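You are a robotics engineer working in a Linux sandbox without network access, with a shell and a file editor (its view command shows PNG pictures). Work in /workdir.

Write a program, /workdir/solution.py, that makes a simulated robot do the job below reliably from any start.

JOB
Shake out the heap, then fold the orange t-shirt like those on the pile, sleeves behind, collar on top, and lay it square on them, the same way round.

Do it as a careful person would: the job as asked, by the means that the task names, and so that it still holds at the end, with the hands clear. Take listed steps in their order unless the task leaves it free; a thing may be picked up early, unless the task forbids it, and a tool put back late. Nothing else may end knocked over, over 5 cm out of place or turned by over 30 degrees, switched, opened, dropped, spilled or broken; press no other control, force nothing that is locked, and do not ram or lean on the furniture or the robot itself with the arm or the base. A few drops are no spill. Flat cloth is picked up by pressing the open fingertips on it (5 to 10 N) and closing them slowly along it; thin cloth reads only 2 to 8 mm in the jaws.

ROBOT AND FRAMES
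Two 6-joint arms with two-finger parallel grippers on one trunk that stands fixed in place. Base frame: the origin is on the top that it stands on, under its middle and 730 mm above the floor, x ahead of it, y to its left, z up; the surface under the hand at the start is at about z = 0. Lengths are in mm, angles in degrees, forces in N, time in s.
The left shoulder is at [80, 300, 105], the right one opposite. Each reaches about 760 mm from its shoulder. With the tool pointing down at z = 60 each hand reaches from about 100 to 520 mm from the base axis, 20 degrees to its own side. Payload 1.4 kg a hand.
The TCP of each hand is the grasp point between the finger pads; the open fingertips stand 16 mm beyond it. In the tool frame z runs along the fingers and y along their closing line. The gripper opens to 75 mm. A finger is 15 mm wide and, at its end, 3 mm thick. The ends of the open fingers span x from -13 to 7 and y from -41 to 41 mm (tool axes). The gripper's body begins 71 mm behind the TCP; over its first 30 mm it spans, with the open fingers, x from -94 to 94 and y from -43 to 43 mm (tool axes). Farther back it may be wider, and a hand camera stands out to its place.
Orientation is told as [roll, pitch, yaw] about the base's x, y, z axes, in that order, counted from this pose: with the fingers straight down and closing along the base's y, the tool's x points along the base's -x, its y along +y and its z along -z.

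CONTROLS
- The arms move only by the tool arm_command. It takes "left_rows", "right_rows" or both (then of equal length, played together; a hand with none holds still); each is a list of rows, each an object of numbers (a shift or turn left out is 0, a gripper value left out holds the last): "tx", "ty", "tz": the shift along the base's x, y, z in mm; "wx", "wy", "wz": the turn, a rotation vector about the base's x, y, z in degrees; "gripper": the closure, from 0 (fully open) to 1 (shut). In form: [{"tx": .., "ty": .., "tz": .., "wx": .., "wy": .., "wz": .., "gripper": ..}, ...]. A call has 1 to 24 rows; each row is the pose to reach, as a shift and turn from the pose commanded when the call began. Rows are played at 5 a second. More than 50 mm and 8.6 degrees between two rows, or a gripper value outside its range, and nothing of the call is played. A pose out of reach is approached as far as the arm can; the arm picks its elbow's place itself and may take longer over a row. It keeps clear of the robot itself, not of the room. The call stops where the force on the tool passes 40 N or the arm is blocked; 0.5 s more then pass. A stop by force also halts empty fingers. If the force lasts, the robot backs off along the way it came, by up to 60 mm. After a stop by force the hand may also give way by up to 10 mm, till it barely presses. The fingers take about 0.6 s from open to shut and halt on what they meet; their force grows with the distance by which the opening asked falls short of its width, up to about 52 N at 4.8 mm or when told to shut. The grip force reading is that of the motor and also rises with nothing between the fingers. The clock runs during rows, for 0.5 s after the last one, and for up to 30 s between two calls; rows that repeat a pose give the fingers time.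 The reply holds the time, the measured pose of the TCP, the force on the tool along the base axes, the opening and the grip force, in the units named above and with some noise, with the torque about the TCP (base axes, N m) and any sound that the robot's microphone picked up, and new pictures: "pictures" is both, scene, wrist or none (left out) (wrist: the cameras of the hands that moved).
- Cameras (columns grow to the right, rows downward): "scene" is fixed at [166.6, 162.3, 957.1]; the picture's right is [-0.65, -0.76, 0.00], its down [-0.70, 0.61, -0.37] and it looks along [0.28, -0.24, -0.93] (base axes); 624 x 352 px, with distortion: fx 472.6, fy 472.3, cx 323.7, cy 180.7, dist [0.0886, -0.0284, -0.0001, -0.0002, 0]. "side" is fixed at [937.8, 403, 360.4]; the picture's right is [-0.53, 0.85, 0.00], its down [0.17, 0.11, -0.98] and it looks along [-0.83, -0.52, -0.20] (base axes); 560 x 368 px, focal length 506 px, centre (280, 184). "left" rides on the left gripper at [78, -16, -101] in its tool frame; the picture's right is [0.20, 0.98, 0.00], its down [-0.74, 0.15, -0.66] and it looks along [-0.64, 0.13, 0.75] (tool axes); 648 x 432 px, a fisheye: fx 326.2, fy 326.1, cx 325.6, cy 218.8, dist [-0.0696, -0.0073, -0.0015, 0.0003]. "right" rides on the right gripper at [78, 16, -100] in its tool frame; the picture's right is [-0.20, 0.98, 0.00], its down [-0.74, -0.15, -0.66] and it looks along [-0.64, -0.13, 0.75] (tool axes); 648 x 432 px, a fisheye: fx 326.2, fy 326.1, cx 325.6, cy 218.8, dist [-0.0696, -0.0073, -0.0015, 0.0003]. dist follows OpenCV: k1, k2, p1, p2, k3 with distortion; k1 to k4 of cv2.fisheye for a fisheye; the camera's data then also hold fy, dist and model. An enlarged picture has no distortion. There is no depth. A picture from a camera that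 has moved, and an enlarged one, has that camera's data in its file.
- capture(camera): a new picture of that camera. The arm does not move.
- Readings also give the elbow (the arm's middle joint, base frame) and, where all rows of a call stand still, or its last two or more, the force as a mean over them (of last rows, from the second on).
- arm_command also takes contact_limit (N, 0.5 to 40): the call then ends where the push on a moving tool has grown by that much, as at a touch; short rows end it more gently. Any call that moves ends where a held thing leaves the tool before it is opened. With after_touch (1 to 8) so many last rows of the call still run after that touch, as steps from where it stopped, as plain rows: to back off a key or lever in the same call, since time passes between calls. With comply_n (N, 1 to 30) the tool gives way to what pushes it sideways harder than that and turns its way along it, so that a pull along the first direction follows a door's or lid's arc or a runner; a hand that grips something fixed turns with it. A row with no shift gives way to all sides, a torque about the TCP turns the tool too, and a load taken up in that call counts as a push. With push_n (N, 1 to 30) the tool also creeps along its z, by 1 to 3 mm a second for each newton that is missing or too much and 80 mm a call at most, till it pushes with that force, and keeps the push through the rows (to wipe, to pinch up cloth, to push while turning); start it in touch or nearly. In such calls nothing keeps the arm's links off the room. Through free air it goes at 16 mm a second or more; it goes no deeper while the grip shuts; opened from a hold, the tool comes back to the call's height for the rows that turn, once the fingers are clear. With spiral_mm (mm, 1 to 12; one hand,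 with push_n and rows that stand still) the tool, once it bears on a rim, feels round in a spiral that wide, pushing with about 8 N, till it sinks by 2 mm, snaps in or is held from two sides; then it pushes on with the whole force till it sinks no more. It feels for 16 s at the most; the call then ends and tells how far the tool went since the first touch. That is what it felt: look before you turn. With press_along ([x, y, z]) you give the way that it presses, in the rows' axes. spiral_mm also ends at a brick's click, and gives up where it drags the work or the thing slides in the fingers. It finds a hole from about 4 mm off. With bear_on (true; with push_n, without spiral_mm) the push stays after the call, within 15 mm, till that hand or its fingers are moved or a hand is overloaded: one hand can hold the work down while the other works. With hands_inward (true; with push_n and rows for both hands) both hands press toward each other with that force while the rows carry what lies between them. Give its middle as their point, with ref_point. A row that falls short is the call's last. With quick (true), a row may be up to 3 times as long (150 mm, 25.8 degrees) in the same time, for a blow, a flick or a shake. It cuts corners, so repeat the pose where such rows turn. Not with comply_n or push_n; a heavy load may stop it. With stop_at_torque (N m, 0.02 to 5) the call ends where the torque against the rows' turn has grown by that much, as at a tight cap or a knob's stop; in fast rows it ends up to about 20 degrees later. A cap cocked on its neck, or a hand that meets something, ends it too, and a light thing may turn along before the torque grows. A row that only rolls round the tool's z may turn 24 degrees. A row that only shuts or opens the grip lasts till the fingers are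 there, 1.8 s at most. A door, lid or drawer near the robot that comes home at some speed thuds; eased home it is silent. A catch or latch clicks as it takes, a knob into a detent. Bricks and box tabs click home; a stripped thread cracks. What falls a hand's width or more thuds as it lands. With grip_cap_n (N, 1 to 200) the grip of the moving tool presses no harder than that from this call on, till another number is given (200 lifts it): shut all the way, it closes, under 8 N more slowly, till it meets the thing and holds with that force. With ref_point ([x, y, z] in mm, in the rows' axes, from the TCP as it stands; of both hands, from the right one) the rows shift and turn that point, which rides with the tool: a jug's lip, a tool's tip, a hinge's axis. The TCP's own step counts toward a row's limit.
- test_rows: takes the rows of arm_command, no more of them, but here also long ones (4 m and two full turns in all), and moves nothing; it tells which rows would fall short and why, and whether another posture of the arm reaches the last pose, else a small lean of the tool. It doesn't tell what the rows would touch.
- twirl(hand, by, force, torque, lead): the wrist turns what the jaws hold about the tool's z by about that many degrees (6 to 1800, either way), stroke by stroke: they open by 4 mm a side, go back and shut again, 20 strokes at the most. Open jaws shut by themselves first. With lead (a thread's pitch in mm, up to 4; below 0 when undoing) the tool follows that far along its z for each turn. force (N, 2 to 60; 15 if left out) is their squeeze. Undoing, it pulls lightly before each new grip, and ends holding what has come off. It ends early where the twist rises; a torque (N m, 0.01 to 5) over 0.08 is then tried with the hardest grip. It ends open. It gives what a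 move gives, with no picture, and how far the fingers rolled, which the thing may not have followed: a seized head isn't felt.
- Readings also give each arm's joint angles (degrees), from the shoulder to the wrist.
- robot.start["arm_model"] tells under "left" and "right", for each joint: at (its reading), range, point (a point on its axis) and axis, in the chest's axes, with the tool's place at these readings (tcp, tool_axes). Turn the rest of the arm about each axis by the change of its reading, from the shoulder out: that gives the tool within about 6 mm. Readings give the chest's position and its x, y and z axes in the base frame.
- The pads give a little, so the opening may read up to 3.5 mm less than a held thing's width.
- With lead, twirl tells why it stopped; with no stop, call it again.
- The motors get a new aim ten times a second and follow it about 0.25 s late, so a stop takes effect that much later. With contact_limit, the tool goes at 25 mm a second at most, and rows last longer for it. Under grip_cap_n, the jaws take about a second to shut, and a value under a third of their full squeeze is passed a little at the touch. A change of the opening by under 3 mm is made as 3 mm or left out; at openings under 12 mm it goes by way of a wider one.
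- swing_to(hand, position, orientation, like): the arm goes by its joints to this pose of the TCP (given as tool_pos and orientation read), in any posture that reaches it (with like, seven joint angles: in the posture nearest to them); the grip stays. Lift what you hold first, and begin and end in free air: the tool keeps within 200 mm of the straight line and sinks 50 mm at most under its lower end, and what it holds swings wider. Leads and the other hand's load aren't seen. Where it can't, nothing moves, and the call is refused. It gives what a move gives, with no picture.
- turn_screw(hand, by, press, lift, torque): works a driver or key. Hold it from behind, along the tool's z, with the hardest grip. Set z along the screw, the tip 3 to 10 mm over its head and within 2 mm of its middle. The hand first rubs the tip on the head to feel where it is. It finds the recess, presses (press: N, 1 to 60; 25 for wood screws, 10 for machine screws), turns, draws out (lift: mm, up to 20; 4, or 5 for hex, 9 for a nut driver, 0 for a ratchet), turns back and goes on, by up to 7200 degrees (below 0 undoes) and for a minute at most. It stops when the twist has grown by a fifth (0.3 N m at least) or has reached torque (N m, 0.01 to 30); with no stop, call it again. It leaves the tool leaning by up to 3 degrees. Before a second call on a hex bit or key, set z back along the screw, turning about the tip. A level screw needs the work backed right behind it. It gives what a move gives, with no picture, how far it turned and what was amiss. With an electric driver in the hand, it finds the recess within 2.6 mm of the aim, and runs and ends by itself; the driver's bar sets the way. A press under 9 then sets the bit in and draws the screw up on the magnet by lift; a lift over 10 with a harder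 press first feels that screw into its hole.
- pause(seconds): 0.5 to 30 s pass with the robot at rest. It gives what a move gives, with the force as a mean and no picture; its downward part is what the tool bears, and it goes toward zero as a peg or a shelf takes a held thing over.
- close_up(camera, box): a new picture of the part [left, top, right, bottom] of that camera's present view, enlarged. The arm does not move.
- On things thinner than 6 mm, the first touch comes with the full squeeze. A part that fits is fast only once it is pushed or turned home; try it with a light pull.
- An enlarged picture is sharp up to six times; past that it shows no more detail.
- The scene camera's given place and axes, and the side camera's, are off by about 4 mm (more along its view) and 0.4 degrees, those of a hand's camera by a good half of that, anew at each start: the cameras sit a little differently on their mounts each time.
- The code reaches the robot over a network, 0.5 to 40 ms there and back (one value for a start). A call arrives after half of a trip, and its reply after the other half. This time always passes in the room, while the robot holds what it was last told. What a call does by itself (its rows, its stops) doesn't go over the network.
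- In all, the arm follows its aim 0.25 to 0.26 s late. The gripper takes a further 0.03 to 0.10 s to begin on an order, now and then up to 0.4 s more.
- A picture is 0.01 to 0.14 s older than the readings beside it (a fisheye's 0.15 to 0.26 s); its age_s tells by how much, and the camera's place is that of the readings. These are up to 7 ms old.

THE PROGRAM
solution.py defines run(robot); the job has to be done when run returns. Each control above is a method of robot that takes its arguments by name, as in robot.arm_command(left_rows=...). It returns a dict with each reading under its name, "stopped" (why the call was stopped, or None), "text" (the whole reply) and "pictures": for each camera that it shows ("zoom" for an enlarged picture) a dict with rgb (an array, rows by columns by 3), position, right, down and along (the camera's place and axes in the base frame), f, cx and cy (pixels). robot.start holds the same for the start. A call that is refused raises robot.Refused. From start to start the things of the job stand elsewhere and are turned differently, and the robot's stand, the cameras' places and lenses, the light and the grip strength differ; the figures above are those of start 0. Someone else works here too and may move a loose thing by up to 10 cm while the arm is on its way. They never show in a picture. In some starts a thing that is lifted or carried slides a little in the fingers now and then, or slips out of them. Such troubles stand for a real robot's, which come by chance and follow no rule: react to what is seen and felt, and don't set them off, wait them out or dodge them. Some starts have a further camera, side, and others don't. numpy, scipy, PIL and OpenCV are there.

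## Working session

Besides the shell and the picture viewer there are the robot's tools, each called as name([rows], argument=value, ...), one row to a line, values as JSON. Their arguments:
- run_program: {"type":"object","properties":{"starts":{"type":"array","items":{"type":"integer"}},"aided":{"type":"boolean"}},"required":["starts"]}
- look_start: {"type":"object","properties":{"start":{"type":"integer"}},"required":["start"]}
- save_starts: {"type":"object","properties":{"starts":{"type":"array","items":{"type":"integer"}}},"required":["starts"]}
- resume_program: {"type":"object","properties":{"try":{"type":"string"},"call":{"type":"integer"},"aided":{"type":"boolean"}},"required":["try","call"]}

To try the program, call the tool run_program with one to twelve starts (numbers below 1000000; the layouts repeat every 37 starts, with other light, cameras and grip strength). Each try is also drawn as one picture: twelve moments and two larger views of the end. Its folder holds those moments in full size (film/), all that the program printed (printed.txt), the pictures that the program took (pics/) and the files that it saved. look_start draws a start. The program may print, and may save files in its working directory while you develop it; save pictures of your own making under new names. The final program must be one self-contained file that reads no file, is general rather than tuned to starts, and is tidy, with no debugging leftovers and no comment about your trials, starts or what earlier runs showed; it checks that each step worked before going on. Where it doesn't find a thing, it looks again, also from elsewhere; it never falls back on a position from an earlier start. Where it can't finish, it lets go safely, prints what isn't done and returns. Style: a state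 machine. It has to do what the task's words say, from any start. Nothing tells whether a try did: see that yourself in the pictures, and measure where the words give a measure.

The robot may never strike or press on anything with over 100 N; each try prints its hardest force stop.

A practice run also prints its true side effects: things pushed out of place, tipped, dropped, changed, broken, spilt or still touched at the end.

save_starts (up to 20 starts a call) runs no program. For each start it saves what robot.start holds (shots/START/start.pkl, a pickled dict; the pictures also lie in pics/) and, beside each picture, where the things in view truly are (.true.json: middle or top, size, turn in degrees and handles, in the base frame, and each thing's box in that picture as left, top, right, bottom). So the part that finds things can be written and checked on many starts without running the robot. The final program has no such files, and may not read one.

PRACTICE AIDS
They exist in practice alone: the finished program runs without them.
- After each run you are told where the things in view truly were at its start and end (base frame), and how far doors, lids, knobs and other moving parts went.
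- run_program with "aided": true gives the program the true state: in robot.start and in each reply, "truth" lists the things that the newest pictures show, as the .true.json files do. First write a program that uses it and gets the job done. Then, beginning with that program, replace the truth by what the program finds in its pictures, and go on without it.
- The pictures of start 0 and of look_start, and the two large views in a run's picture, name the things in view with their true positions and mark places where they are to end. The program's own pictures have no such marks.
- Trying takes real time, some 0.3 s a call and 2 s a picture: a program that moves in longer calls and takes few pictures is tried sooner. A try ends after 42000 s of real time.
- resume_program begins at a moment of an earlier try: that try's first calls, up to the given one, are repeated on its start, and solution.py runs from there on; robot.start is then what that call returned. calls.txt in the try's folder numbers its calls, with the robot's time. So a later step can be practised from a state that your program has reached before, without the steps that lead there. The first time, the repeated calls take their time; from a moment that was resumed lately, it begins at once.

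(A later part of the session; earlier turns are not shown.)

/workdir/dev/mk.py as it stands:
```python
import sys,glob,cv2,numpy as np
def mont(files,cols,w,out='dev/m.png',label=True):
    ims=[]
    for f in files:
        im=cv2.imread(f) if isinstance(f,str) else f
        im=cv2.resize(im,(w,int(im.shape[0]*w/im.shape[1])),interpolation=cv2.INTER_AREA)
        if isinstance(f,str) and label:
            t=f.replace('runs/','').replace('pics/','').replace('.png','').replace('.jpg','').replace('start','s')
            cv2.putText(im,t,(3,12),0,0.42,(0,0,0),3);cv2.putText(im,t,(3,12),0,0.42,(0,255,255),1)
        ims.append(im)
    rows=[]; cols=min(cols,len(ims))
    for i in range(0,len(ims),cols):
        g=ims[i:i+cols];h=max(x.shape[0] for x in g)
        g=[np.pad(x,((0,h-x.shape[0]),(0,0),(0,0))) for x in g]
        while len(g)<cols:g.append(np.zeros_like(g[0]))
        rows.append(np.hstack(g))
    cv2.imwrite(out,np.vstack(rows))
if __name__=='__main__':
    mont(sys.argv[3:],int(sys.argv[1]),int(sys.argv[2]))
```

run_program(starts=[0,1,2,3,5,7,8,12,14,20,31,33], aided=true)

```text
start 0: the program ran to its end; ended at 762 s after 398 calls; force stops 0; side effects: none; picture: runs/019_start0/film.png
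truly, at the start (base frame, mm): orange t-shirt middle [396.0, -240.0, 32.0], its own corners (two of the hem, then the upper outer ends) [[386.0, -284.0, 2.0], [380.0, -221.0, 1.0], [374.0, -143.0, 1.0], [458.0, -262.0, 1.0]], the middle of its top edge [379.0, -210.0, 51.0], 20% lying open; folded blue t-shirt middle [431.0, 169.0, 39.0], turned 108.0 degrees; folded white t-shirt middle [429.0, 171.0, 18.0], turned 105.0 degrees; linen board middle [431.0, 175.0, 4.0], turned 107.0 degrees; small wash basket middle [172.0, -657.0, 33.0], turned 94.0 degrees
truly, at the end (base frame, mm): orange t-shirt middle [291.0, -170.0, 5.0], its own corners (two of the hem, then the upper outer ends) [[435.0, 54.0, 13.0], [521.0, -230.0, 4.0], [215.0, -397.0, 16.0], [130.0, 24.0, 7.0]], the middle of its top edge [271.0, -202.0, 6.0], 74% lying open; small wash basket middle [172.0, -657.0, 33.0], turned 94.0 degrees; folded blue t-shirt middle [432.0, 169.0, 39.0], turned 108.0 degrees; folded white t-shirt middle [430.0, 171.0, 18.0], turned 106.0 degrees; linen board middle [432.0, 174.0, 4.0], turned 107.0 degrees
Looking again, because a move ended early: out of reach.
Looking again, because a move ended early: out of reach.
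Looking again, because a move ended early: out of reach.
Looking again, because a move ended early: out of reach.
Looking again, because a move ended early: out of reach.
Looking again, because a move ended early: out of reach.
Looking again, because a move ended early: out of reach.
Looking again, because a move ended early: out of reach.
Looking again, because a move ended early: out of reach.
Looking again, because a move ended early: out of reach.
Looking again, because a move ended early: out of reach.

start 1: the program ran to its end; ended at 701 s after 349 calls; force stops 0; side effects: none; picture: runs/019_start1/film.png
truly, at the start (base frame, mm): orange t-shirt middle [347.0, -263.0, 32.0], its own corners (two of the hem, then the upper outer ends) [[359.0, -220.0, 2.0], [363.0, -282.0, 1.0], [366.0, -361.0, 1.0], [286.0, -239.0, 1.0]], the middle of its top edge [363.0, -294.0, 51.0], 19% lying open; folded blue t-shirt middle [438.0, 166.0, 39.0], turned 98.0 degrees; folded white t-shirt middle [436.0, 170.0, 18.0], turned 96.0 degrees; linen board middle [438.0, 171.0, 4.0], turned 97.0 degrees
truly, at the end (base frame, mm): orange t-shirt middle [336.0, -125.0, 14.0], its own corners (two of the hem, then the upper outer ends) [[452.0, -6.0, 28.0], [186.0, -5.0, 17.0], [213.0, -257.0, 2.0], [496.0, -93.0, 1.0]], the middle of its top edge [348.0, -98.0, 2.0], 46% lying open; folded blue t-shirt middle [438.0, 166.0, 39.0], turned 98.0 degrees; folded white t-shirt middle [436.0, 170.0, 18.0], turned 96.0 degrees; linen board middle [438.0, 171.0, 4.0], turned 97.0 degrees
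Looking again, because a move ended early: stopped in row 20 (right hand): the held thing left the tool; the commanded pose is now the measured one.

start 2: the program ran to its end; ended at 553 s after 259 calls; force stops 0; side effects: none; picture: runs/019_start2/film.png
truly, at the start (base frame, mm): orange t-shirt middle [344.0, -222.0, 32.0], its own corners (two of the hem, then the upper outer ends) [[360.0, -180.0, 2.0], [357.0, -243.0, 1.0], [352.0, -321.0, 1.0], [285.0, -192.0, 1.0]], the middle of its top edge [356.0, -255.0, 51.0], 19% lying open; folded blue t-shirt middle [410.0, 173.0, 39.0], turned 110.0 degrees; folded white t-shirt middle [408.0, 182.0, 18.0], turned 107.0 degrees; linen board middle [409.0, 178.0, 4.0], turned 109.0 degrees; small wash basket middle [99.0, -576.0, 33.0], turned 94.0 degrees
truly, at the end (base frame, mm): orange t-shirt middle [351.0, -166.0, 6.0], its own corners (two of the hem, then the upper outer ends) [[141.0, -43.0, 8.0], [389.0, 72.0, 11.0], [606.0, -139.0, 3.0], [213.0, -356.0, 13.0]], the middle of its top edge [426.0, -325.0, 2.0], 87% lying open; small wash basket middle [91.0, -581.0, 33.0], turned 95.0 degrees; folded blue t-shirt middle [410.0, 173.0, 39.0], turned 110.0 degrees; folded white t-shirt middle [408.0, 182.0, 18.0], turned 107.0 degrees; linen board middle [409.0, 178.0, 4.0], turned 109.0 degrees

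start 3: the program ran to its end; ended at 613 s after 313 calls; force stops 0; side effects: none; picture: runs/019_start3/film.png
truly, at the start (base frame, mm): orange t-shirt middle [431.0, -262.0, 32.0], its own corners (two of the hem, then the upper outer ends) [[418.0, -305.0, 2.0], [417.0, -242.0, 1.0], [417.0, -164.0, 1.0], [492.0, -288.0, 1.0]], the middle of its top edge [417.0, -230.0, 51.0], 20% lying open; folded blue t-shirt middle [471.0, 174.0, 39.0], turned 65.0 degrees; folded white t-shirt middle [477.0, 176.0, 18.0], turned 62.0 degrees; linen board middle [474.0, 178.0, 4.0], turned 64.0 degrees; small wash basket middle [138.0, -620.0, 33.0], turned 79.0 degrees
truly, at the end (base frame, mm): orange t-shirt middle [477.0, 178.0, 65.0], its own corners (two of the hem, then the upper outer ends) [[402.0, 201.0, 56.0], [432.0, 275.0, 51.0], [483.0, 170.0, 55.0], [430.0, 93.0, 49.0]], the middle of its top edge [373.0, 217.0, 51.0], 28% lying open; folded blue t-shirt middle [471.0, 174.0, 39.0], turned 65.0 degrees; folded white t-shirt middle [477.0, 176.0, 18.0], turned 62.0 degrees; linen board middle [474.0, 178.0, 4.0], turned 64.0 degrees

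start 5: the program ran to its end; ended at 667 s after 319 calls; force stops 0; side effects: none; picture: runs/019_start5/film.png
truly, at the start (base frame, mm): orange t-shirt middle [389.0, -195.0, 32.0], its own corners (two of the hem, then the upper outer ends) [[406.0, -154.0, 2.0], [402.0, -216.0, 1.0], [396.0, -294.0, 1.0], [331.0, -164.0, 1.0]], the middle of its top edge [401.0, -228.0, 51.0], 19% lying open; folded blue t-shirt middle [483.0, 217.0, 39.0], turned 100.0 degrees; folded white t-shirt middle [481.0, 220.0, 18.0], turned 98.0 degrees; linen board middle [483.0, 222.0, 4.0], turned 99.0 degrees; small wash basket middle [118.0, -566.0, 33.0], turned 85.0 degrees
truly, at the end (base frame, mm): orange t-shirt middle [368.0, -113.0, 17.0], its own corners (two of the hem, then the upper outer ends) [[441.0, 64.0, 11.0], [176.0, -36.0, 3.0], [267.0, -223.0, 1.0], [498.0, -28.0, 6.0]], the middle of its top edge [405.0, -151.0, 2.0], 43% lying open; folded blue t-shirt middle [483.0, 217.0, 39.0], turned 100.0 degrees; folded white t-shirt middle [481.0, 220.0, 18.0], turned 98.0 degrees; linen board middle [483.0, 222.0, 4.0], turned 99.0 degrees
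Looking again, because a move ended early: stopped in row 14 (right hand): the held thing left the tool; the commanded pose is now the measured one.

start 7: the program ran to its end; ended at 667 s after 345 calls; force stops 0; side effects: none; picture: runs/019_start7/film.png
truly, at the start (base frame, mm): orange t-shirt middle [300.0, -231.0, 32.0], its own corners (two of the hem, then the upper outer ends) [[285.0, -273.0, 2.0], [286.0, -210.0, 1.0], [289.0, -132.0, 1.0], [360.0, -259.0, 1.0]], the middle of its top edge [287.0, -198.0, 51.0], 20% lying open; folded blue t-shirt middle [372.0, 154.0, 39.0], turned 90.0 degrees; folded white t-shirt middle [371.0, 161.0, 18.0], turned 88.0 degrees; linen board middle [373.0, 159.0, 4.0], turned 89.0 degrees; filter spares board middle [298.0, -375.0, -191.0], turned 87.0 degrees; mould divider board middle [241.0, -28.0, -189.0], turned 87.0 degrees
truly, at the end (base frame, mm): orange t-shirt middle [408.0, 126.0, 52.0], its own corners (two of the hem, then the upper outer ends) [[335.0, 67.0, 54.0], [453.0, 117.0, 53.0], [434.0, 198.0, 56.0], [352.0, 48.0, 17.0]], the middle of its top edge [284.0, 136.0, 51.0], 38% lying open; small wash basket middle [42.0, -574.0, 33.0], turned 64.0 degrees
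Looking again, because a move ended early: stopped in row 24 (left hand): the held thing left the tool; the commanded pose is now the measured one.
Looking again, because a move ended early: out of reach.
Looking again, because a move ended early: stopped in row 21 (right hand): the held thing left the tool; the commanded pose is now the measured one.
Looking again, because a move ended early: out of reach.
Looking again, because a hand is empty.
Looking again, because a hand is empty.
Looking again, because a hand is empty.
Looking again, because a hand is empty.

start 8: the program ran to its end; ended at 566 s after 269 calls; force stops 0; side effects: none; picture: runs/019_start8/film.png
truly, at the start (base frame, mm): orange t-shirt middle [335.0, -212.0, 32.0], its own corners (two of the hem, then the upper outer ends) [[351.0, -170.0, 2.0], [348.0, -233.0, 1.0], [343.0, -311.0, 1.0], [276.0, -182.0, 1.0]], the middle of its top edge [347.0, -244.0, 51.0], 19% lying open; folded blue t-shirt middle [421.0, 155.0, 39.0], turned 98.0 degrees; folded white t-shirt middle [419.0, 157.0, 18.0], turned 95.0 degrees; linen board middle [422.0, 160.0, 4.0], turned 96.0 degrees
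truly, at the end (base frame, mm): orange t-shirt middle [250.0, -174.0, 10.0], its own corners (two of the hem, then the upper outer ends) [[233.0, -424.0, 11.0], [401.0, -192.0, 1.0], [131.0, -10.0, 15.0], [427.0, -188.0, 1.0]], the middle of its top edge [245.0, -17.0, 2.0], 48% lying open; small wash basket middle [54.0, -571.0, 33.0], turned 67.0 degrees; folded blue t-shirt middle [421.0, 155.0, 39.0], turned 98.0 degrees; folded white t-shirt middle [419.0, 157.0, 18.0], turned 95.0 degrees; linen board middle [422.0, 160.0, 4.0], turned 96.0 degrees
Looking again, because a move ended early: out of reach.
Looking again, because a hand is empty.

start 12: the program ran to its end; ended at 499 s after 253 calls; force stops 0; side effects: none; picture: runs/019_start12/film.png
truly, at the start (base frame, mm): orange t-shirt middle [347.0, -195.0, 32.0], its own corners (two of the hem, then the upper outer ends) [[361.0, -153.0, 2.0], [362.0, -215.0, 1.0], [362.0, -294.0, 1.0], [287.0, -169.0, 1.0]], the middle of its top edge [362.0, -227.0, 51.0], 19% lying open; folded blue t-shirt middle [388.0, 208.0, 39.0], turned 118.0 degrees; folded white t-shirt middle [386.0, 219.0, 18.0], turned 115.0 degrees; linen board middle [387.0, 213.0, 4.0], turned 117.0 degrees; soap mould base middle [305.0, 274.0, -153.0], turned 89.0 degrees; cross divider middle [424.0, -62.0, -159.0], turned 89.0 degrees; small wash basket middle [109.0, -578.0, 33.0], turned 99.0 degrees; mould divider board middle [300.0, -10.0, -189.0], turned 89.0 degrees
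truly, at the end (base frame, mm): orange t-shirt middle [403.0, 231.0, 64.0], its own corners (two of the hem, then the upper outer ends) [[389.0, 150.0, 51.0], [371.0, 240.0, 51.0], [399.0, 314.0, 64.0], [456.0, 154.0, 62.0]], the middle of its top edge [295.0, 159.0, 51.0], 34% lying open; small wash basket middle [109.0, -578.0, 33.0], turned 99.0 degrees

start 14: the program ran to its end; ended at 613 s after 418 calls; force stops 0; side effects: none; picture: runs/019_start14/film.png
truly, at the start (base frame, mm): orange t-shirt middle [361.0, -230.0, 31.0], its own corners (two of the hem, then the upper outer ends) [[294.0, -236.0, 2.0], [349.0, -228.0, 2.0], [400.0, -322.0, 1.0], [300.0, -158.0, 1.0]], the middle of its top edge [464.0, -233.0, 2.0], 21% lying open; folded blue t-shirt middle [412.0, 163.0, 39.0], turned 110.0 degrees; folded white t-shirt middle [410.0, 166.0, 18.0], turned 107.0 degrees; linen board middle [412.0, 168.0, 4.0], turned 109.0 degrees; small wash basket middle [176.0, -648.0, 33.0], turned 88.0 degrees
truly, at the end (base frame, mm): orange t-shirt middle [351.0, -131.0, 15.0], its own corners (two of the hem, then the upper outer ends) [[445.0, 22.0, 15.0], [159.0, -26.0, 14.0], [284.0, -263.0, 1.0], [514.0, -89.0, 1.0]], the middle of its top edge [333.0, -129.0, 2.0], 49% lying open; small wash basket middle [176.0, -648.0, 33.0], turned 88.0 degrees
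ne.
Looking again, because a move ended early: out of reach.
Looking again, because a move ended early: out of reach.
Looking again, because a move ended early: out of reach.
Looking again, because a move ended early: out of reach.
Looking again, because a move ended early: out of reach.
Looking again, because a move ended early: stopped in row 10 (left hand): the arm was blocked (arm near the other arm); the commanded pose is now the measured one.
Looking again, because a move ended early: out of reach.
Looking again, because a move ended early: out of reach.
Looking again, because a move ended early: out of reach.
Looking again, because a move ended early: out of reach.
Looking again, because a move ended early: out of reach.
Looking again, because a move ended early: out of reach.
Looking again, because a move ended early: out of reach.
Looking again, because a move ended early: stopped in row 10 (left hand): the arm was blocked (arm near the other arm); the commanded pose is now the measured one.
Looking again, because a move ended early: out of reach.
Looking again, because a move ended early: stopped in row 10 (left hand): the arm was blocked (arm near the other arm); the commanded pose is now the measured one.
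Looking again, because a move ended early: stopped in row 10 (left hand): the arm was blocked (arm near the other arm); the commanded pose is now the measured one.
Looking again, because a move ended early: out of reach.
Looking again, because a move ended early: out of reach.
Looking again, because a move ended early: out of reach.
Looking again, because a move ended early: stopped in row 10 (left hand): the arm was blocked (arm near the other arm); the commanded pose is now the measured one.
Looking again, because a move ended early: out of reach.
Looking again, because a move ended early: stopped in row 10 (left hand): the arm was blocked (arm near the other arm); the commanded pose is now the measured one.
Looking again, because a move ended early: stopped in row 10 (left hand): the arm was blocked (arm near the other arm); the commanded pose is now the measured one.
Looking again, because a move ended early: out of reach.
Looking again, because a move ended early: out of reach.
Looking again, because a move ended early: out of reach.
Looking again, because a move ended early: stopped in row 10 (left hand): the arm was blocked (arm near the other arm); the commanded pose is now the measured one.
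Not done: the shirt is not shaken out flat.

start 20: the program ran to its end; ended at 531 s after 281 calls; force stops 0; side effects: none; picture: runs/019_start20/film.png
truly, at the start (base frame, mm): orange t-shirt middle [339.0, -226.0, 32.0], its own corners (two of the hem, then the upper outer ends) [[322.0, -268.0, 2.0], [325.0, -205.0, 1.0], [331.0, -127.0, 1.0], [397.0, -257.0, 1.0]], the middle of its top edge [327.0, -193.0, 51.0], 20% lying open; folded blue t-shirt middle [402.0, 173.0, 39.0], turned 96.0 degrees; folded white t-shirt middle [400.0, 176.0, 18.0], turned 93.0 degrees; linen board middle [403.0, 178.0, 4.0], turned 95.0 degrees; small wash basket middle [88.0, -587.0, 33.0], turned 84.0 degrees
truly, at the end (base frame, mm): orange t-shirt middle [439.0, 157.0, 55.0], its own corners (two of the hem, then the upper outer ends) [[377.0, 25.0, 5.0], [351.0, 250.0, 55.0], [449.0, 279.0, 76.0], [447.0, 49.0, 15.0]], the middle of its top edge [314.0, 134.0, 51.0], 36% lying open; small wash basket middle [75.0, -590.0, 33.0], turned 86.0 degrees

start 31: the program ran to its end; ended at 455 s after 237 calls; force stops 0; side effects: none; picture: runs/019_start31/film.png
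truly, at the start (base frame, mm): orange t-shirt middle [390.0, -182.0, 32.0], its own corners (two of the hem, then the upper outer ends) [[380.0, -226.0, 2.0], [375.0, -163.0, 1.0], [370.0, -85.0, 1.0], [453.0, -205.0, 1.0]], the middle of its top edge [374.0, -152.0, 51.0], 20% lying open; folded blue t-shirt middle [430.0, 248.0, 39.0], turned 91.0 degrees; folded white t-shirt middle [431.0, 258.0, 18.0], turned 88.0 degrees; linen board middle [431.0, 253.0, 4.0], turned 89.0 degrees; small wash basket middle [139.0, -550.0, 33.0], turned 103.0 degrees
truly, at the end (base frame, mm): orange t-shirt middle [452.0, 253.0, 57.0], its own corners (two of the hem, then the upper outer ends) [[393.0, 147.0, 25.0], [376.0, 346.0, 39.0], [468.0, 328.0, 60.0], [495.0, 144.0, 40.0]], the middle of its top edge [334.0, 239.0, 51.0], 35% lying open; small wash basket middle [139.0, -550.0, 33.0], turned 103.0 degrees

start 33: the program ran to its end; ended at 695 s after 341 calls; force stops 0; side effects: none; picture: runs/019_start33/film.png
truly, at the start (base frame, mm): orange t-shirt middle [443.0, -292.0, 32.0], its own corners (two of the hem, then the upper outer ends) [[457.0, -249.0, 2.0], [457.0, -312.0, 1.0], [454.0, -390.0, 1.0], [383.0, -264.0, 1.0]], the middle of its top edge [456.0, -324.0, 51.0], 19% lying open; folded blue t-shirt middle [515.0, 145.0, 39.0], turned 77.0 degrees; folded white t-shirt middle [519.0, 157.0, 18.0], turned 75.0 degrees; linen board middle [517.0, 150.0, 4.0], turned 76.0 degrees
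truly, at the end (base frame, mm): orange t-shirt middle [275.0, -167.0, 6.0], its own corners (two of the hem, then the upper outer ends) [[120.0, 71.0, 9.0], [372.0, -104.0, 15.0], [264.0, -435.0, 14.0], [429.0, -6.0, 2.0]], the middle of its top edge [393.0, -269.0, 2.0], 61% lying open; small wash basket middle [183.0, -701.0, 33.0], turned 88.0 degrees; folded blue t-shirt middle [515.0, 145.0, 39.0], turned 77.0 degrees; linen board middle [517.0, 150.0, 4.0], turned 76.0 degrees; folded white t-shirt middle [519.0, 157.0, 18.0], turned 75.0 degrees
Looking again, because a move ended early: stopped in row 7 (left hand): the held thing left the tool; the commanded pose is now the measured one.
Looking again, because a hand is empty.
Looking again, because a hand is empty.
Looking again, because a hand is empty.
```

```bash
cd /workdir; for r in runs/019_*; do echo "== $r"; grep -E 'STATE|OVERH|HALT|Trace|Error|PILE' $r/log.txt | cut -c1-110; done; grep -h ODD runs/019_start{0,14,7,8}/log.txt | grep -i reach | cut -c1-520 | awk 'NR%6==1' | head -7
```

```text
== runs/019_start0
PILE [433, 172] 19.4 ('truth at', [-3, -2], -1.4)
STATE survey -> SHAKE_OUT call 79 t 86 real 97 cpu 4.2
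HALT time
== runs/019_start1
PILE [438, 168] 10.0 ('truth at', [0, -2], -2.0)
STATE survey -> SHAKE_OUT call 80 t 89 real 99 cpu 4.2
STATE shake_out -> FOLD_SIDES call 151 t 259 real 1497 cpu 1.1
STATE fold_sides -> SHAKE_OUT call 279 t 523 real 3018 cpu 0.3
HALT time
== runs/019_start12
PILE [390, 209] 29.0 ('truth at', [-2, 0], -1.0)
STATE survey -> SHAKE_OUT call 78 t 82 real 94 cpu 4.2
STATE shake_out -> FOLD_SIDES call 163 t 287 real 1832 cpu 0.9
STATE fold_sides -> STACK call 211 t 407 real 2652 cpu 0.3
PILE [390, 209] 28.8 ('truth at', [-3, 0], -0.8)
STATE stack -> CHECK call 231 t 454 real 3092 cpu 1.2
OVERHANG far,left,near,right [8, 21, -9, 30] False
OVERHANG far,left,near,right [11, 35, 0, 15] False
STATE check -> DONE call 252 t 498 real 3509 cpu 0.3
== runs/019_start14
PILE [412, 165] 20.6 ('truth at', [-1, -2], -0.6)
STATE survey -> SHAKE_OUT call 79 t 85 real 96 cpu 4.3
== runs/019_start2
PILE [412, 175] 20.6 ('truth at', [-2, -1], -0.6)
STATE survey -> SHAKE_OUT call 79 t 84 real 93 cpu 4.3
HALT time
== runs/019_start20
PILE [404, 174] 6.5 ('truth at', [-2, -1], -0.5)
STATE survey -> SHAKE_OUT call 79 t 85 real 96 cpu 4.3
STATE shake_out -> FOLD_SIDES call 194 t 351 real 2394 cpu 0.8
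STATE fold_sides -> STACK call 238 t 435 real 2978 cpu 0.3
PILE [404, 175] 7.5 ('truth at', [-2, -1], -1.5)
STATE stack -> CHECK call 260 t 482 real 3362 cpu 1.2
OVERHANG far,left,near,right [4, 34, -4, 13] False
OVERHANG far,left,near,right [12, 8, -9, 43] False
STATE check -> DONE call 280 t 529 real 3786 cpu 0.3
== runs/019_start3
PILE [472, 173] -24.3 ('truth at', [-2, 1], -0.7)
STATE survey -> SHAKE_OUT call 80 t 88 real 98 cpu 4.2
STATE shake_out -> FOLD_SIDES call 185 t 347 real 2757 cpu 0.9
STATE fold_sides -> STACK call 292 t 568 real 4020 cpu 0.3
PILE [472, 173] -24.5 ('truth at', [-2, 0], -0.5)
STATE stack -> CHECK call 313 t 613 real 4232 cpu 1.5
HALT time
== runs/019_start31
PILE [432, 248] 2.0 ('truth at', [-2, 0], -1.0)
STATE survey -> SHAKE_OUT call 80 t 88 real 98 cpu 4.3
STATE shake_out -> FOLD_SIDES call 148 t 253 real 1589 cpu 1.5
STATE fold_sides -> STACK call 194 t 358 real 2164 cpu 0.3
PILE [431, 249] 1.9 ('truth at', [-1, -1], -0.9)
STATE stack -> CHECK call 217 t 411 real 2610 cpu 1.4
OVERHANG far,left,near,right [12, 34, 0, 14] False
OVERHANG far,left,near,right [4, 29, -11, 26] False
STATE check -> DONE call 236 t 453 real 3089 cpu 0.3
== runs/019_start33
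PILE [514, 147] -11.5 ('truth at', [1, -1], -1.5)
STATE survey -> SHAKE_OUT call 78 t 81 real 96 cpu 4.3
STATE shake_out -> FOLD_SIDES call 158 t 276 real 1649 cpu 1.3
STATE fold_sides -> SHAKE_OUT call 280 t 546 real 3268 cpu 0.3
HALT time
== runs/019_start5
PILE [485, 216] 10.7 ('truth at', [-2, 2], -0.7)
STATE survey -> SHAKE_OUT call 78 t 81 real 95 cpu 4.3
STATE shake_out -> FOLD_SIDES call 173 t 316 real 1936 cpu 1.1
STATE fold_sides -> SHAKE_OUT call 221 t 419 real 2547 cpu 0.3
HALT time
== runs/019_start7
PILE [373, 156] 1.3 ('truth at', [-1, -1], -1.3)
STATE survey -> SHAKE_OUT call 79 t 87 real 96 cpu 4.3
STATE shake_out -> FOLD_SIDES call 212 t 400 real 2559 cpu 0.9
STATE fold_sides -> STACK call 303 t 576 real 3453 cpu 0.3
PILE [370, 154] 0.7 ('truth at', [2, 0], -0.7)
STATE stack -> CHECK call 324 t 623 real 3776 cpu 1.2
OVERHANG far,left,near,right [-17, 43, 6, 31] False
OVERHANG far,left,near,right [41, 19, -22, 56] False
STATE check -> DONE call 344 t 665 real 4096 cpu 0.3
== runs/019_start8
PILE [424, 156] 8.2 ('truth at', [-3, 0], -0.2)
STATE survey -> SHAKE_OUT call 79 t 84 real 94 cpu 4.2
HALT time
  #135 t=206.8 (+2.9, 22 rows, real 1120) l [185, -15, 139] F[0, -1, 1] w45.1 r [514, -70, 135] F[-4, -2, -2] w44.4  ODD ['left hand out of reach, approached as far as the arm can: row 8 (row 8: the arm would meet the other arm; short by 11.0 mm and 1.0 degrees)']
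  #166 t=258.4 (+1.5, 10 rows, real 1183) l [188, -14, 120] F[0, -1, 0] w0.0 r [518, -75, 122] F[0, 1, 1] w0.0  ODD ['right hand out of reach, approached as far as the arm can: row 1 (row 1: the arm would meet the other arm; short by 14.0 mm and 4.0 degrees)']
  #205 t=323.6 (+2.8, 22 rows, real 1265) l [184, -16, 141] F[0, 0, 1] w44.8 r [518, -75, 134] F[-4, -2, -3] w44.8  ODD ['left hand out of reach, approached as far as the arm can: row 8 (row 8: the arm would meet the other arm; short by 10.0 mm and 1.0 degrees)']
  #235 t=371.9 (+2.8, 22 rows, real 1310) l [192, -16, 149] F[2, -2, 1] w45.1 r [518, -73, 134] F[0, 0, 0] w44.8  ODD ['left hand out of reach, approached as far as the arm can: row 8 (row 8: the arm would meet the other arm; short by 14.0 mm and 1.0 degrees)', 'stops so far: 1']
  #153 t=216.7 (+2.9, 10 rows, real 783) l [178, -23, 121] F[-1, 1, -2] w39.9 r [507, -96, 123] F[-3, -3, -2] w39.9  ODD ['left hand out of reach, approached as far as the arm can: row 9 (row 9: the arm would meet the other arm; short by 22.0 mm and 3.0 degrees)', 'right hand out of reach, approached as far as the arm can: row 9 (row 9: the arm would meet the other arm; short by 9.0 mm and 0.0 degrees)', 'stops so far: 2']
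  #200 t=288.0 (+3.1, 23 rows, real 863) l [174, -24, 142] F[-1, -1, 0] w44.7 r [506, -96, 134] F[-4, -2, -2] w44.7  ODD ['left hand out of reach, approached as far as the arm can: row 9 (row 9: the arm would meet the other arm; short by 7.0 mm and 1.0 degrees)', 'stops so far: 4']
  #224 t=321.8 (+3.2, 23 rows, real 895) l [176, -23, 133] F[0, 0, 0] w45.0 r [510, -95, 130] F[-4, -2, -2] w45.3  ODD ['left hand out of reach, approached as far as the arm can: row 9 (row 9: the arm would meet the other arm; short by 8.0 mm and 1.0 degrees)', 'stops so far: 4']
```

```bash
cd /workdir; python3 dev/mk.py 9 210 $(ls runs/019_start{3,12,31}/v*.jpg)
```

```text
(no output)
```

View /workdir/dev/m.png

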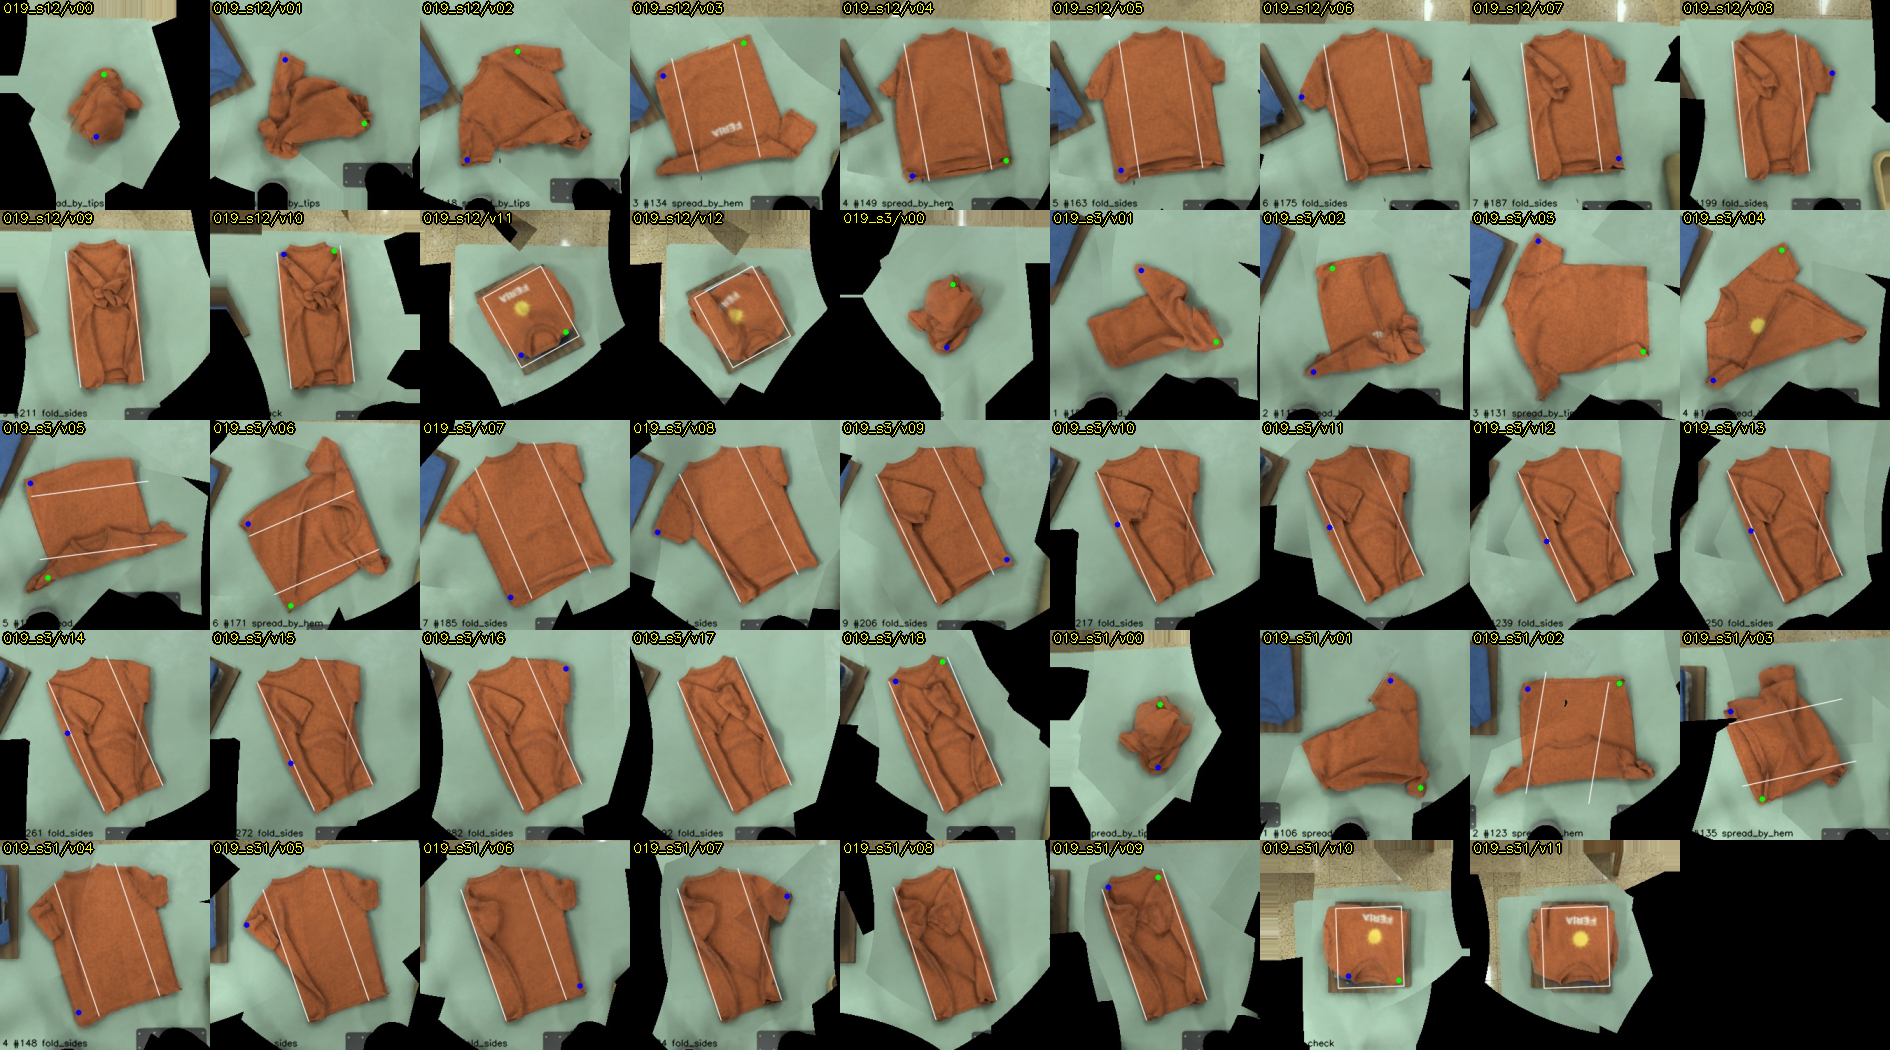

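```bash
cd /workdir; ls runs/019_start3/film; for s in 3 12 31 20; do ls runs/019_start$s/pics | tail -2; done; python3 dev/mk.py 4 450 $(for s in 3 12 31 20; do ls runs/019_start$s/film/* | tail -2; done)
```

```text
00_0s.png
01_25s.png
02_49s.png
03_73s.png
04_100s.png
05_131s.png
06_181s.png
07_238s.png
08_322s.png
09_407s.png
10_512s.png
11_613s.png
349_right.json
349_right.png
292_left.json
292_left.png
274_left.json
274_left.png
321_left.json
321_left.png
```

View /workdir/dev/m.png

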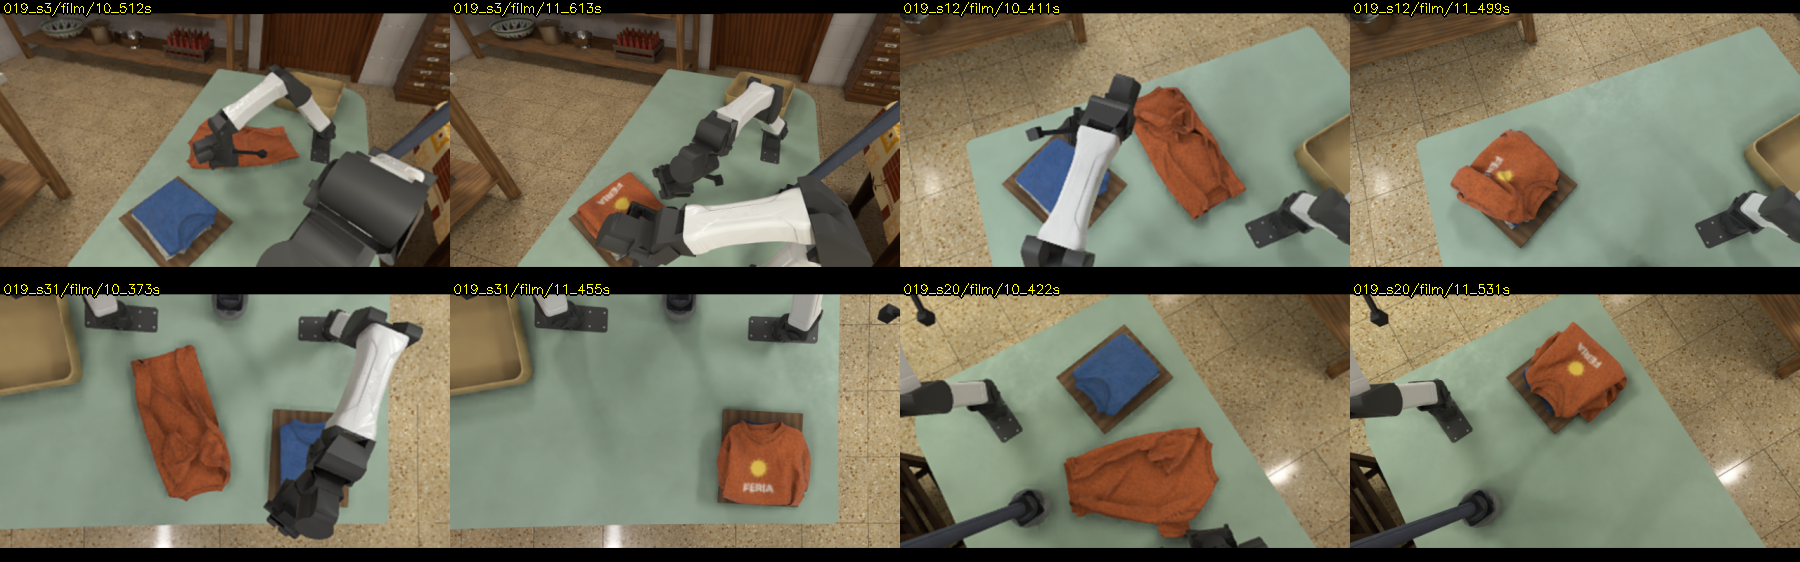

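```bash
cd /workdir; for s in 3 12 31 20 7; do echo $s; grep -B7 'STATE stack' runs/019_start$s/log.txt | grep -E '^  #|PINCH' | cut -c1-130 | tail -5; done; grep '^  #' runs/016_start31/log.txt | sed -n 5,7p; python3 dev/mk.py 10 190 $(ls runs/019_start{1,5,33}/v*.jpg)
```

```text
3
  #309 t=599.7 (+0.8, 1 rows, real 4122) l [509, -53, 16] F[-2, 0, 0] w3.4 r [560, -203, 23] F[-1, 0, 1] w3.5  
  #310 t=605.1 (+5.4, 24 rows, real 4163) l [400, 112, 475] F[-2, -2, -4] w3.2 r [382, -52, 473] F[1, 1, 1] w3.2  
  #311 t=610.4 (+5.3, 24 rows, real 4207) l [446, 269, 112] F[1, 0, 2] w3.2 r [386, 120, 120] F[3, 3, 1] w3.0  
  #312 t=611.1 (+0.7, 1 rows, real 4215) l [429, 274, 82] F[1, -1, 1] w3.2 r [371, 126, 82] F[1, 3, 1] w3.0  
  #313 t=613.2 (+2.1, 6 rows, real 4232) l [409, 287, 137] F[0, 0, -1] w27.2 r [347, 132, 146] F[1, 2, -1] w26.9  
12
  #227 t=440.4 (+11.5, 5 rows, real 2871) l [540, -46, 22] F[0, 0, 7] w3.6 r [546, -196, 18] F[0, 1, 5] w4.3  
  #228 t=441.3 (+0.9, 1 rows, real 2887) l [541, -47, 29] F[4, -1, 0] w3.6 r [550, -194, 23] F[-3, 0, 0] w4.3  
  #229 t=446.6 (+5.3, 24 rows, real 2972) l [291, 126, 492] F[0, -1, 3] w3.2 r [349, -25, 482] F[0, 0, 0] w4.0  
  #230 t=451.6 (+5.0, 22 rows, real 3059) l [283, 241, 92] F[0, 0, 1] w3.2 r [356, 105, 88] F[2, 2, 1] w4.0  
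  #231 t=453.7 (+2.1, 7 rows, real 3092) l [261, 232, 149] F[-1, 0, -2] w27.4 r [335, 90, 147] F[-2, -1, -1] w27.7  
31
  #213 t=397.3 (+10.3, 19 rows, real 2356) l [504, 15, 21] F[-2, 1, 5] w3.0 r [533, -130, 24] F[-1, 0, 4] w3.8  
  #214 t=398.2 (+0.9, 1 rows, real 2374) l [507, 13, 24] F[-3, 1, 1] w3.0 r [535, -129, 28] F[2, 1, 0] w3.8  
  #215 t=403.5 (+5.3, 24 rows, real 2468) l [324, 134, 488] F[0, -1, 3] w2.7 r [331, -22, 504] F[0, -2, -4] w3.0  
  #216 t=408.8 (+5.3, 24 rows, real 2568) l [342, 318, 91] F[2, 1, 1] w2.7 r [337, 182, 109] F[0, 2, 1] w3.0  
  #217 t=410.9 (+2.1, 7 rows, real 2610) l [318, 323, 146] F[0, -1, 0] w26.7 r [312, 177, 169] F[-2, -3, -2] w27.0  
20
  #256 t=468.4 (+5.9, 2 rows, real 3157) l [489, -98, 23] F[-2, 2, 5] w3.8 r [433, -240, 19] F[1, -1, 4] w3.4  
  #257 t=469.2 (+0.8, 1 rows, real 3172) l [491, -100, 27] F[3, -2, 1] w3.8 r [435, -242, 23] F[2, 1, 0] w3.0  
  #258 t=474.5 (+5.3, 24 rows, real 3260) l [313, 191, 486] F[0, 0, -1] w3.8 r [315, 29, 488] F[-1, -2, -4] w3.0  
  #259 t=479.0 (+4.5, 20 rows, real 3323) l [306, 244, 89] F[1, 0, 0] w3.8 r [327, 89, 92] F[1, 3, 1] w3.0  
  #260 t=481.6 (+2.6, 9 rows, real 3362) l [286, 245, 145] F[-2, -1, -2] w27.7 r [303, 83, 149] F[0, -2, -1] w27.0  
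7
  #320 t=609.9 (+10.0, 18 rows, real 3589) l [470, -135, 19] F[-2, 2, 8] w3.9 r [400, -279, 16] F[1, 0, 7] w2.3  
  #321 t=610.6 (+0.7, 1 rows, real 3602) l [471, -135, 22] F[-5, 2, 1] w3.9 r [401, -280, 17] F[-2, 0, 0] w2.3  
  #322 t=616.0 (+5.4, 24 rows, real 3681) l [298, 230, 470] F[-2, -2, 2] w3.5 r [303, 55, 479] F[-1, -1, -2] w2.3  
  #323 t=620.5 (+4.5, 20 rows, real 3744) l [291, 239, 81] F[2, 0, 3] w3.5 r [288, 76, 83] F[-1, -1, 1] w2.3  
  #324 t=622.7 (+2.2, 7 rows, real 3776) l [262, 243, 131] F[0, 0, -1] w27.7 r [264, 69, 137] F[0, -2, -2] w26.5  
  #7 t=411.6 (+1.5, 5 rows, real 9) l [175, 503, 343] F[1, 0, 1] w0.0 r [301, -78, 229] F[0, 0, -1] w0.0  
  #9 t=415.0 (+3.4, 11 rows, real 13) l [504, 105, 171] F[5, -2, 2] w44.8 r [498, -113, 155] F[-3, -1, -1] w45.1  
  #10 t=419.8 (+4.8, 15 rows, real 40) l [486, 35, 21] F[0, -1, 4] w4.1 r [521, -112, 24] F[0, 0, 7] w4.3  
```

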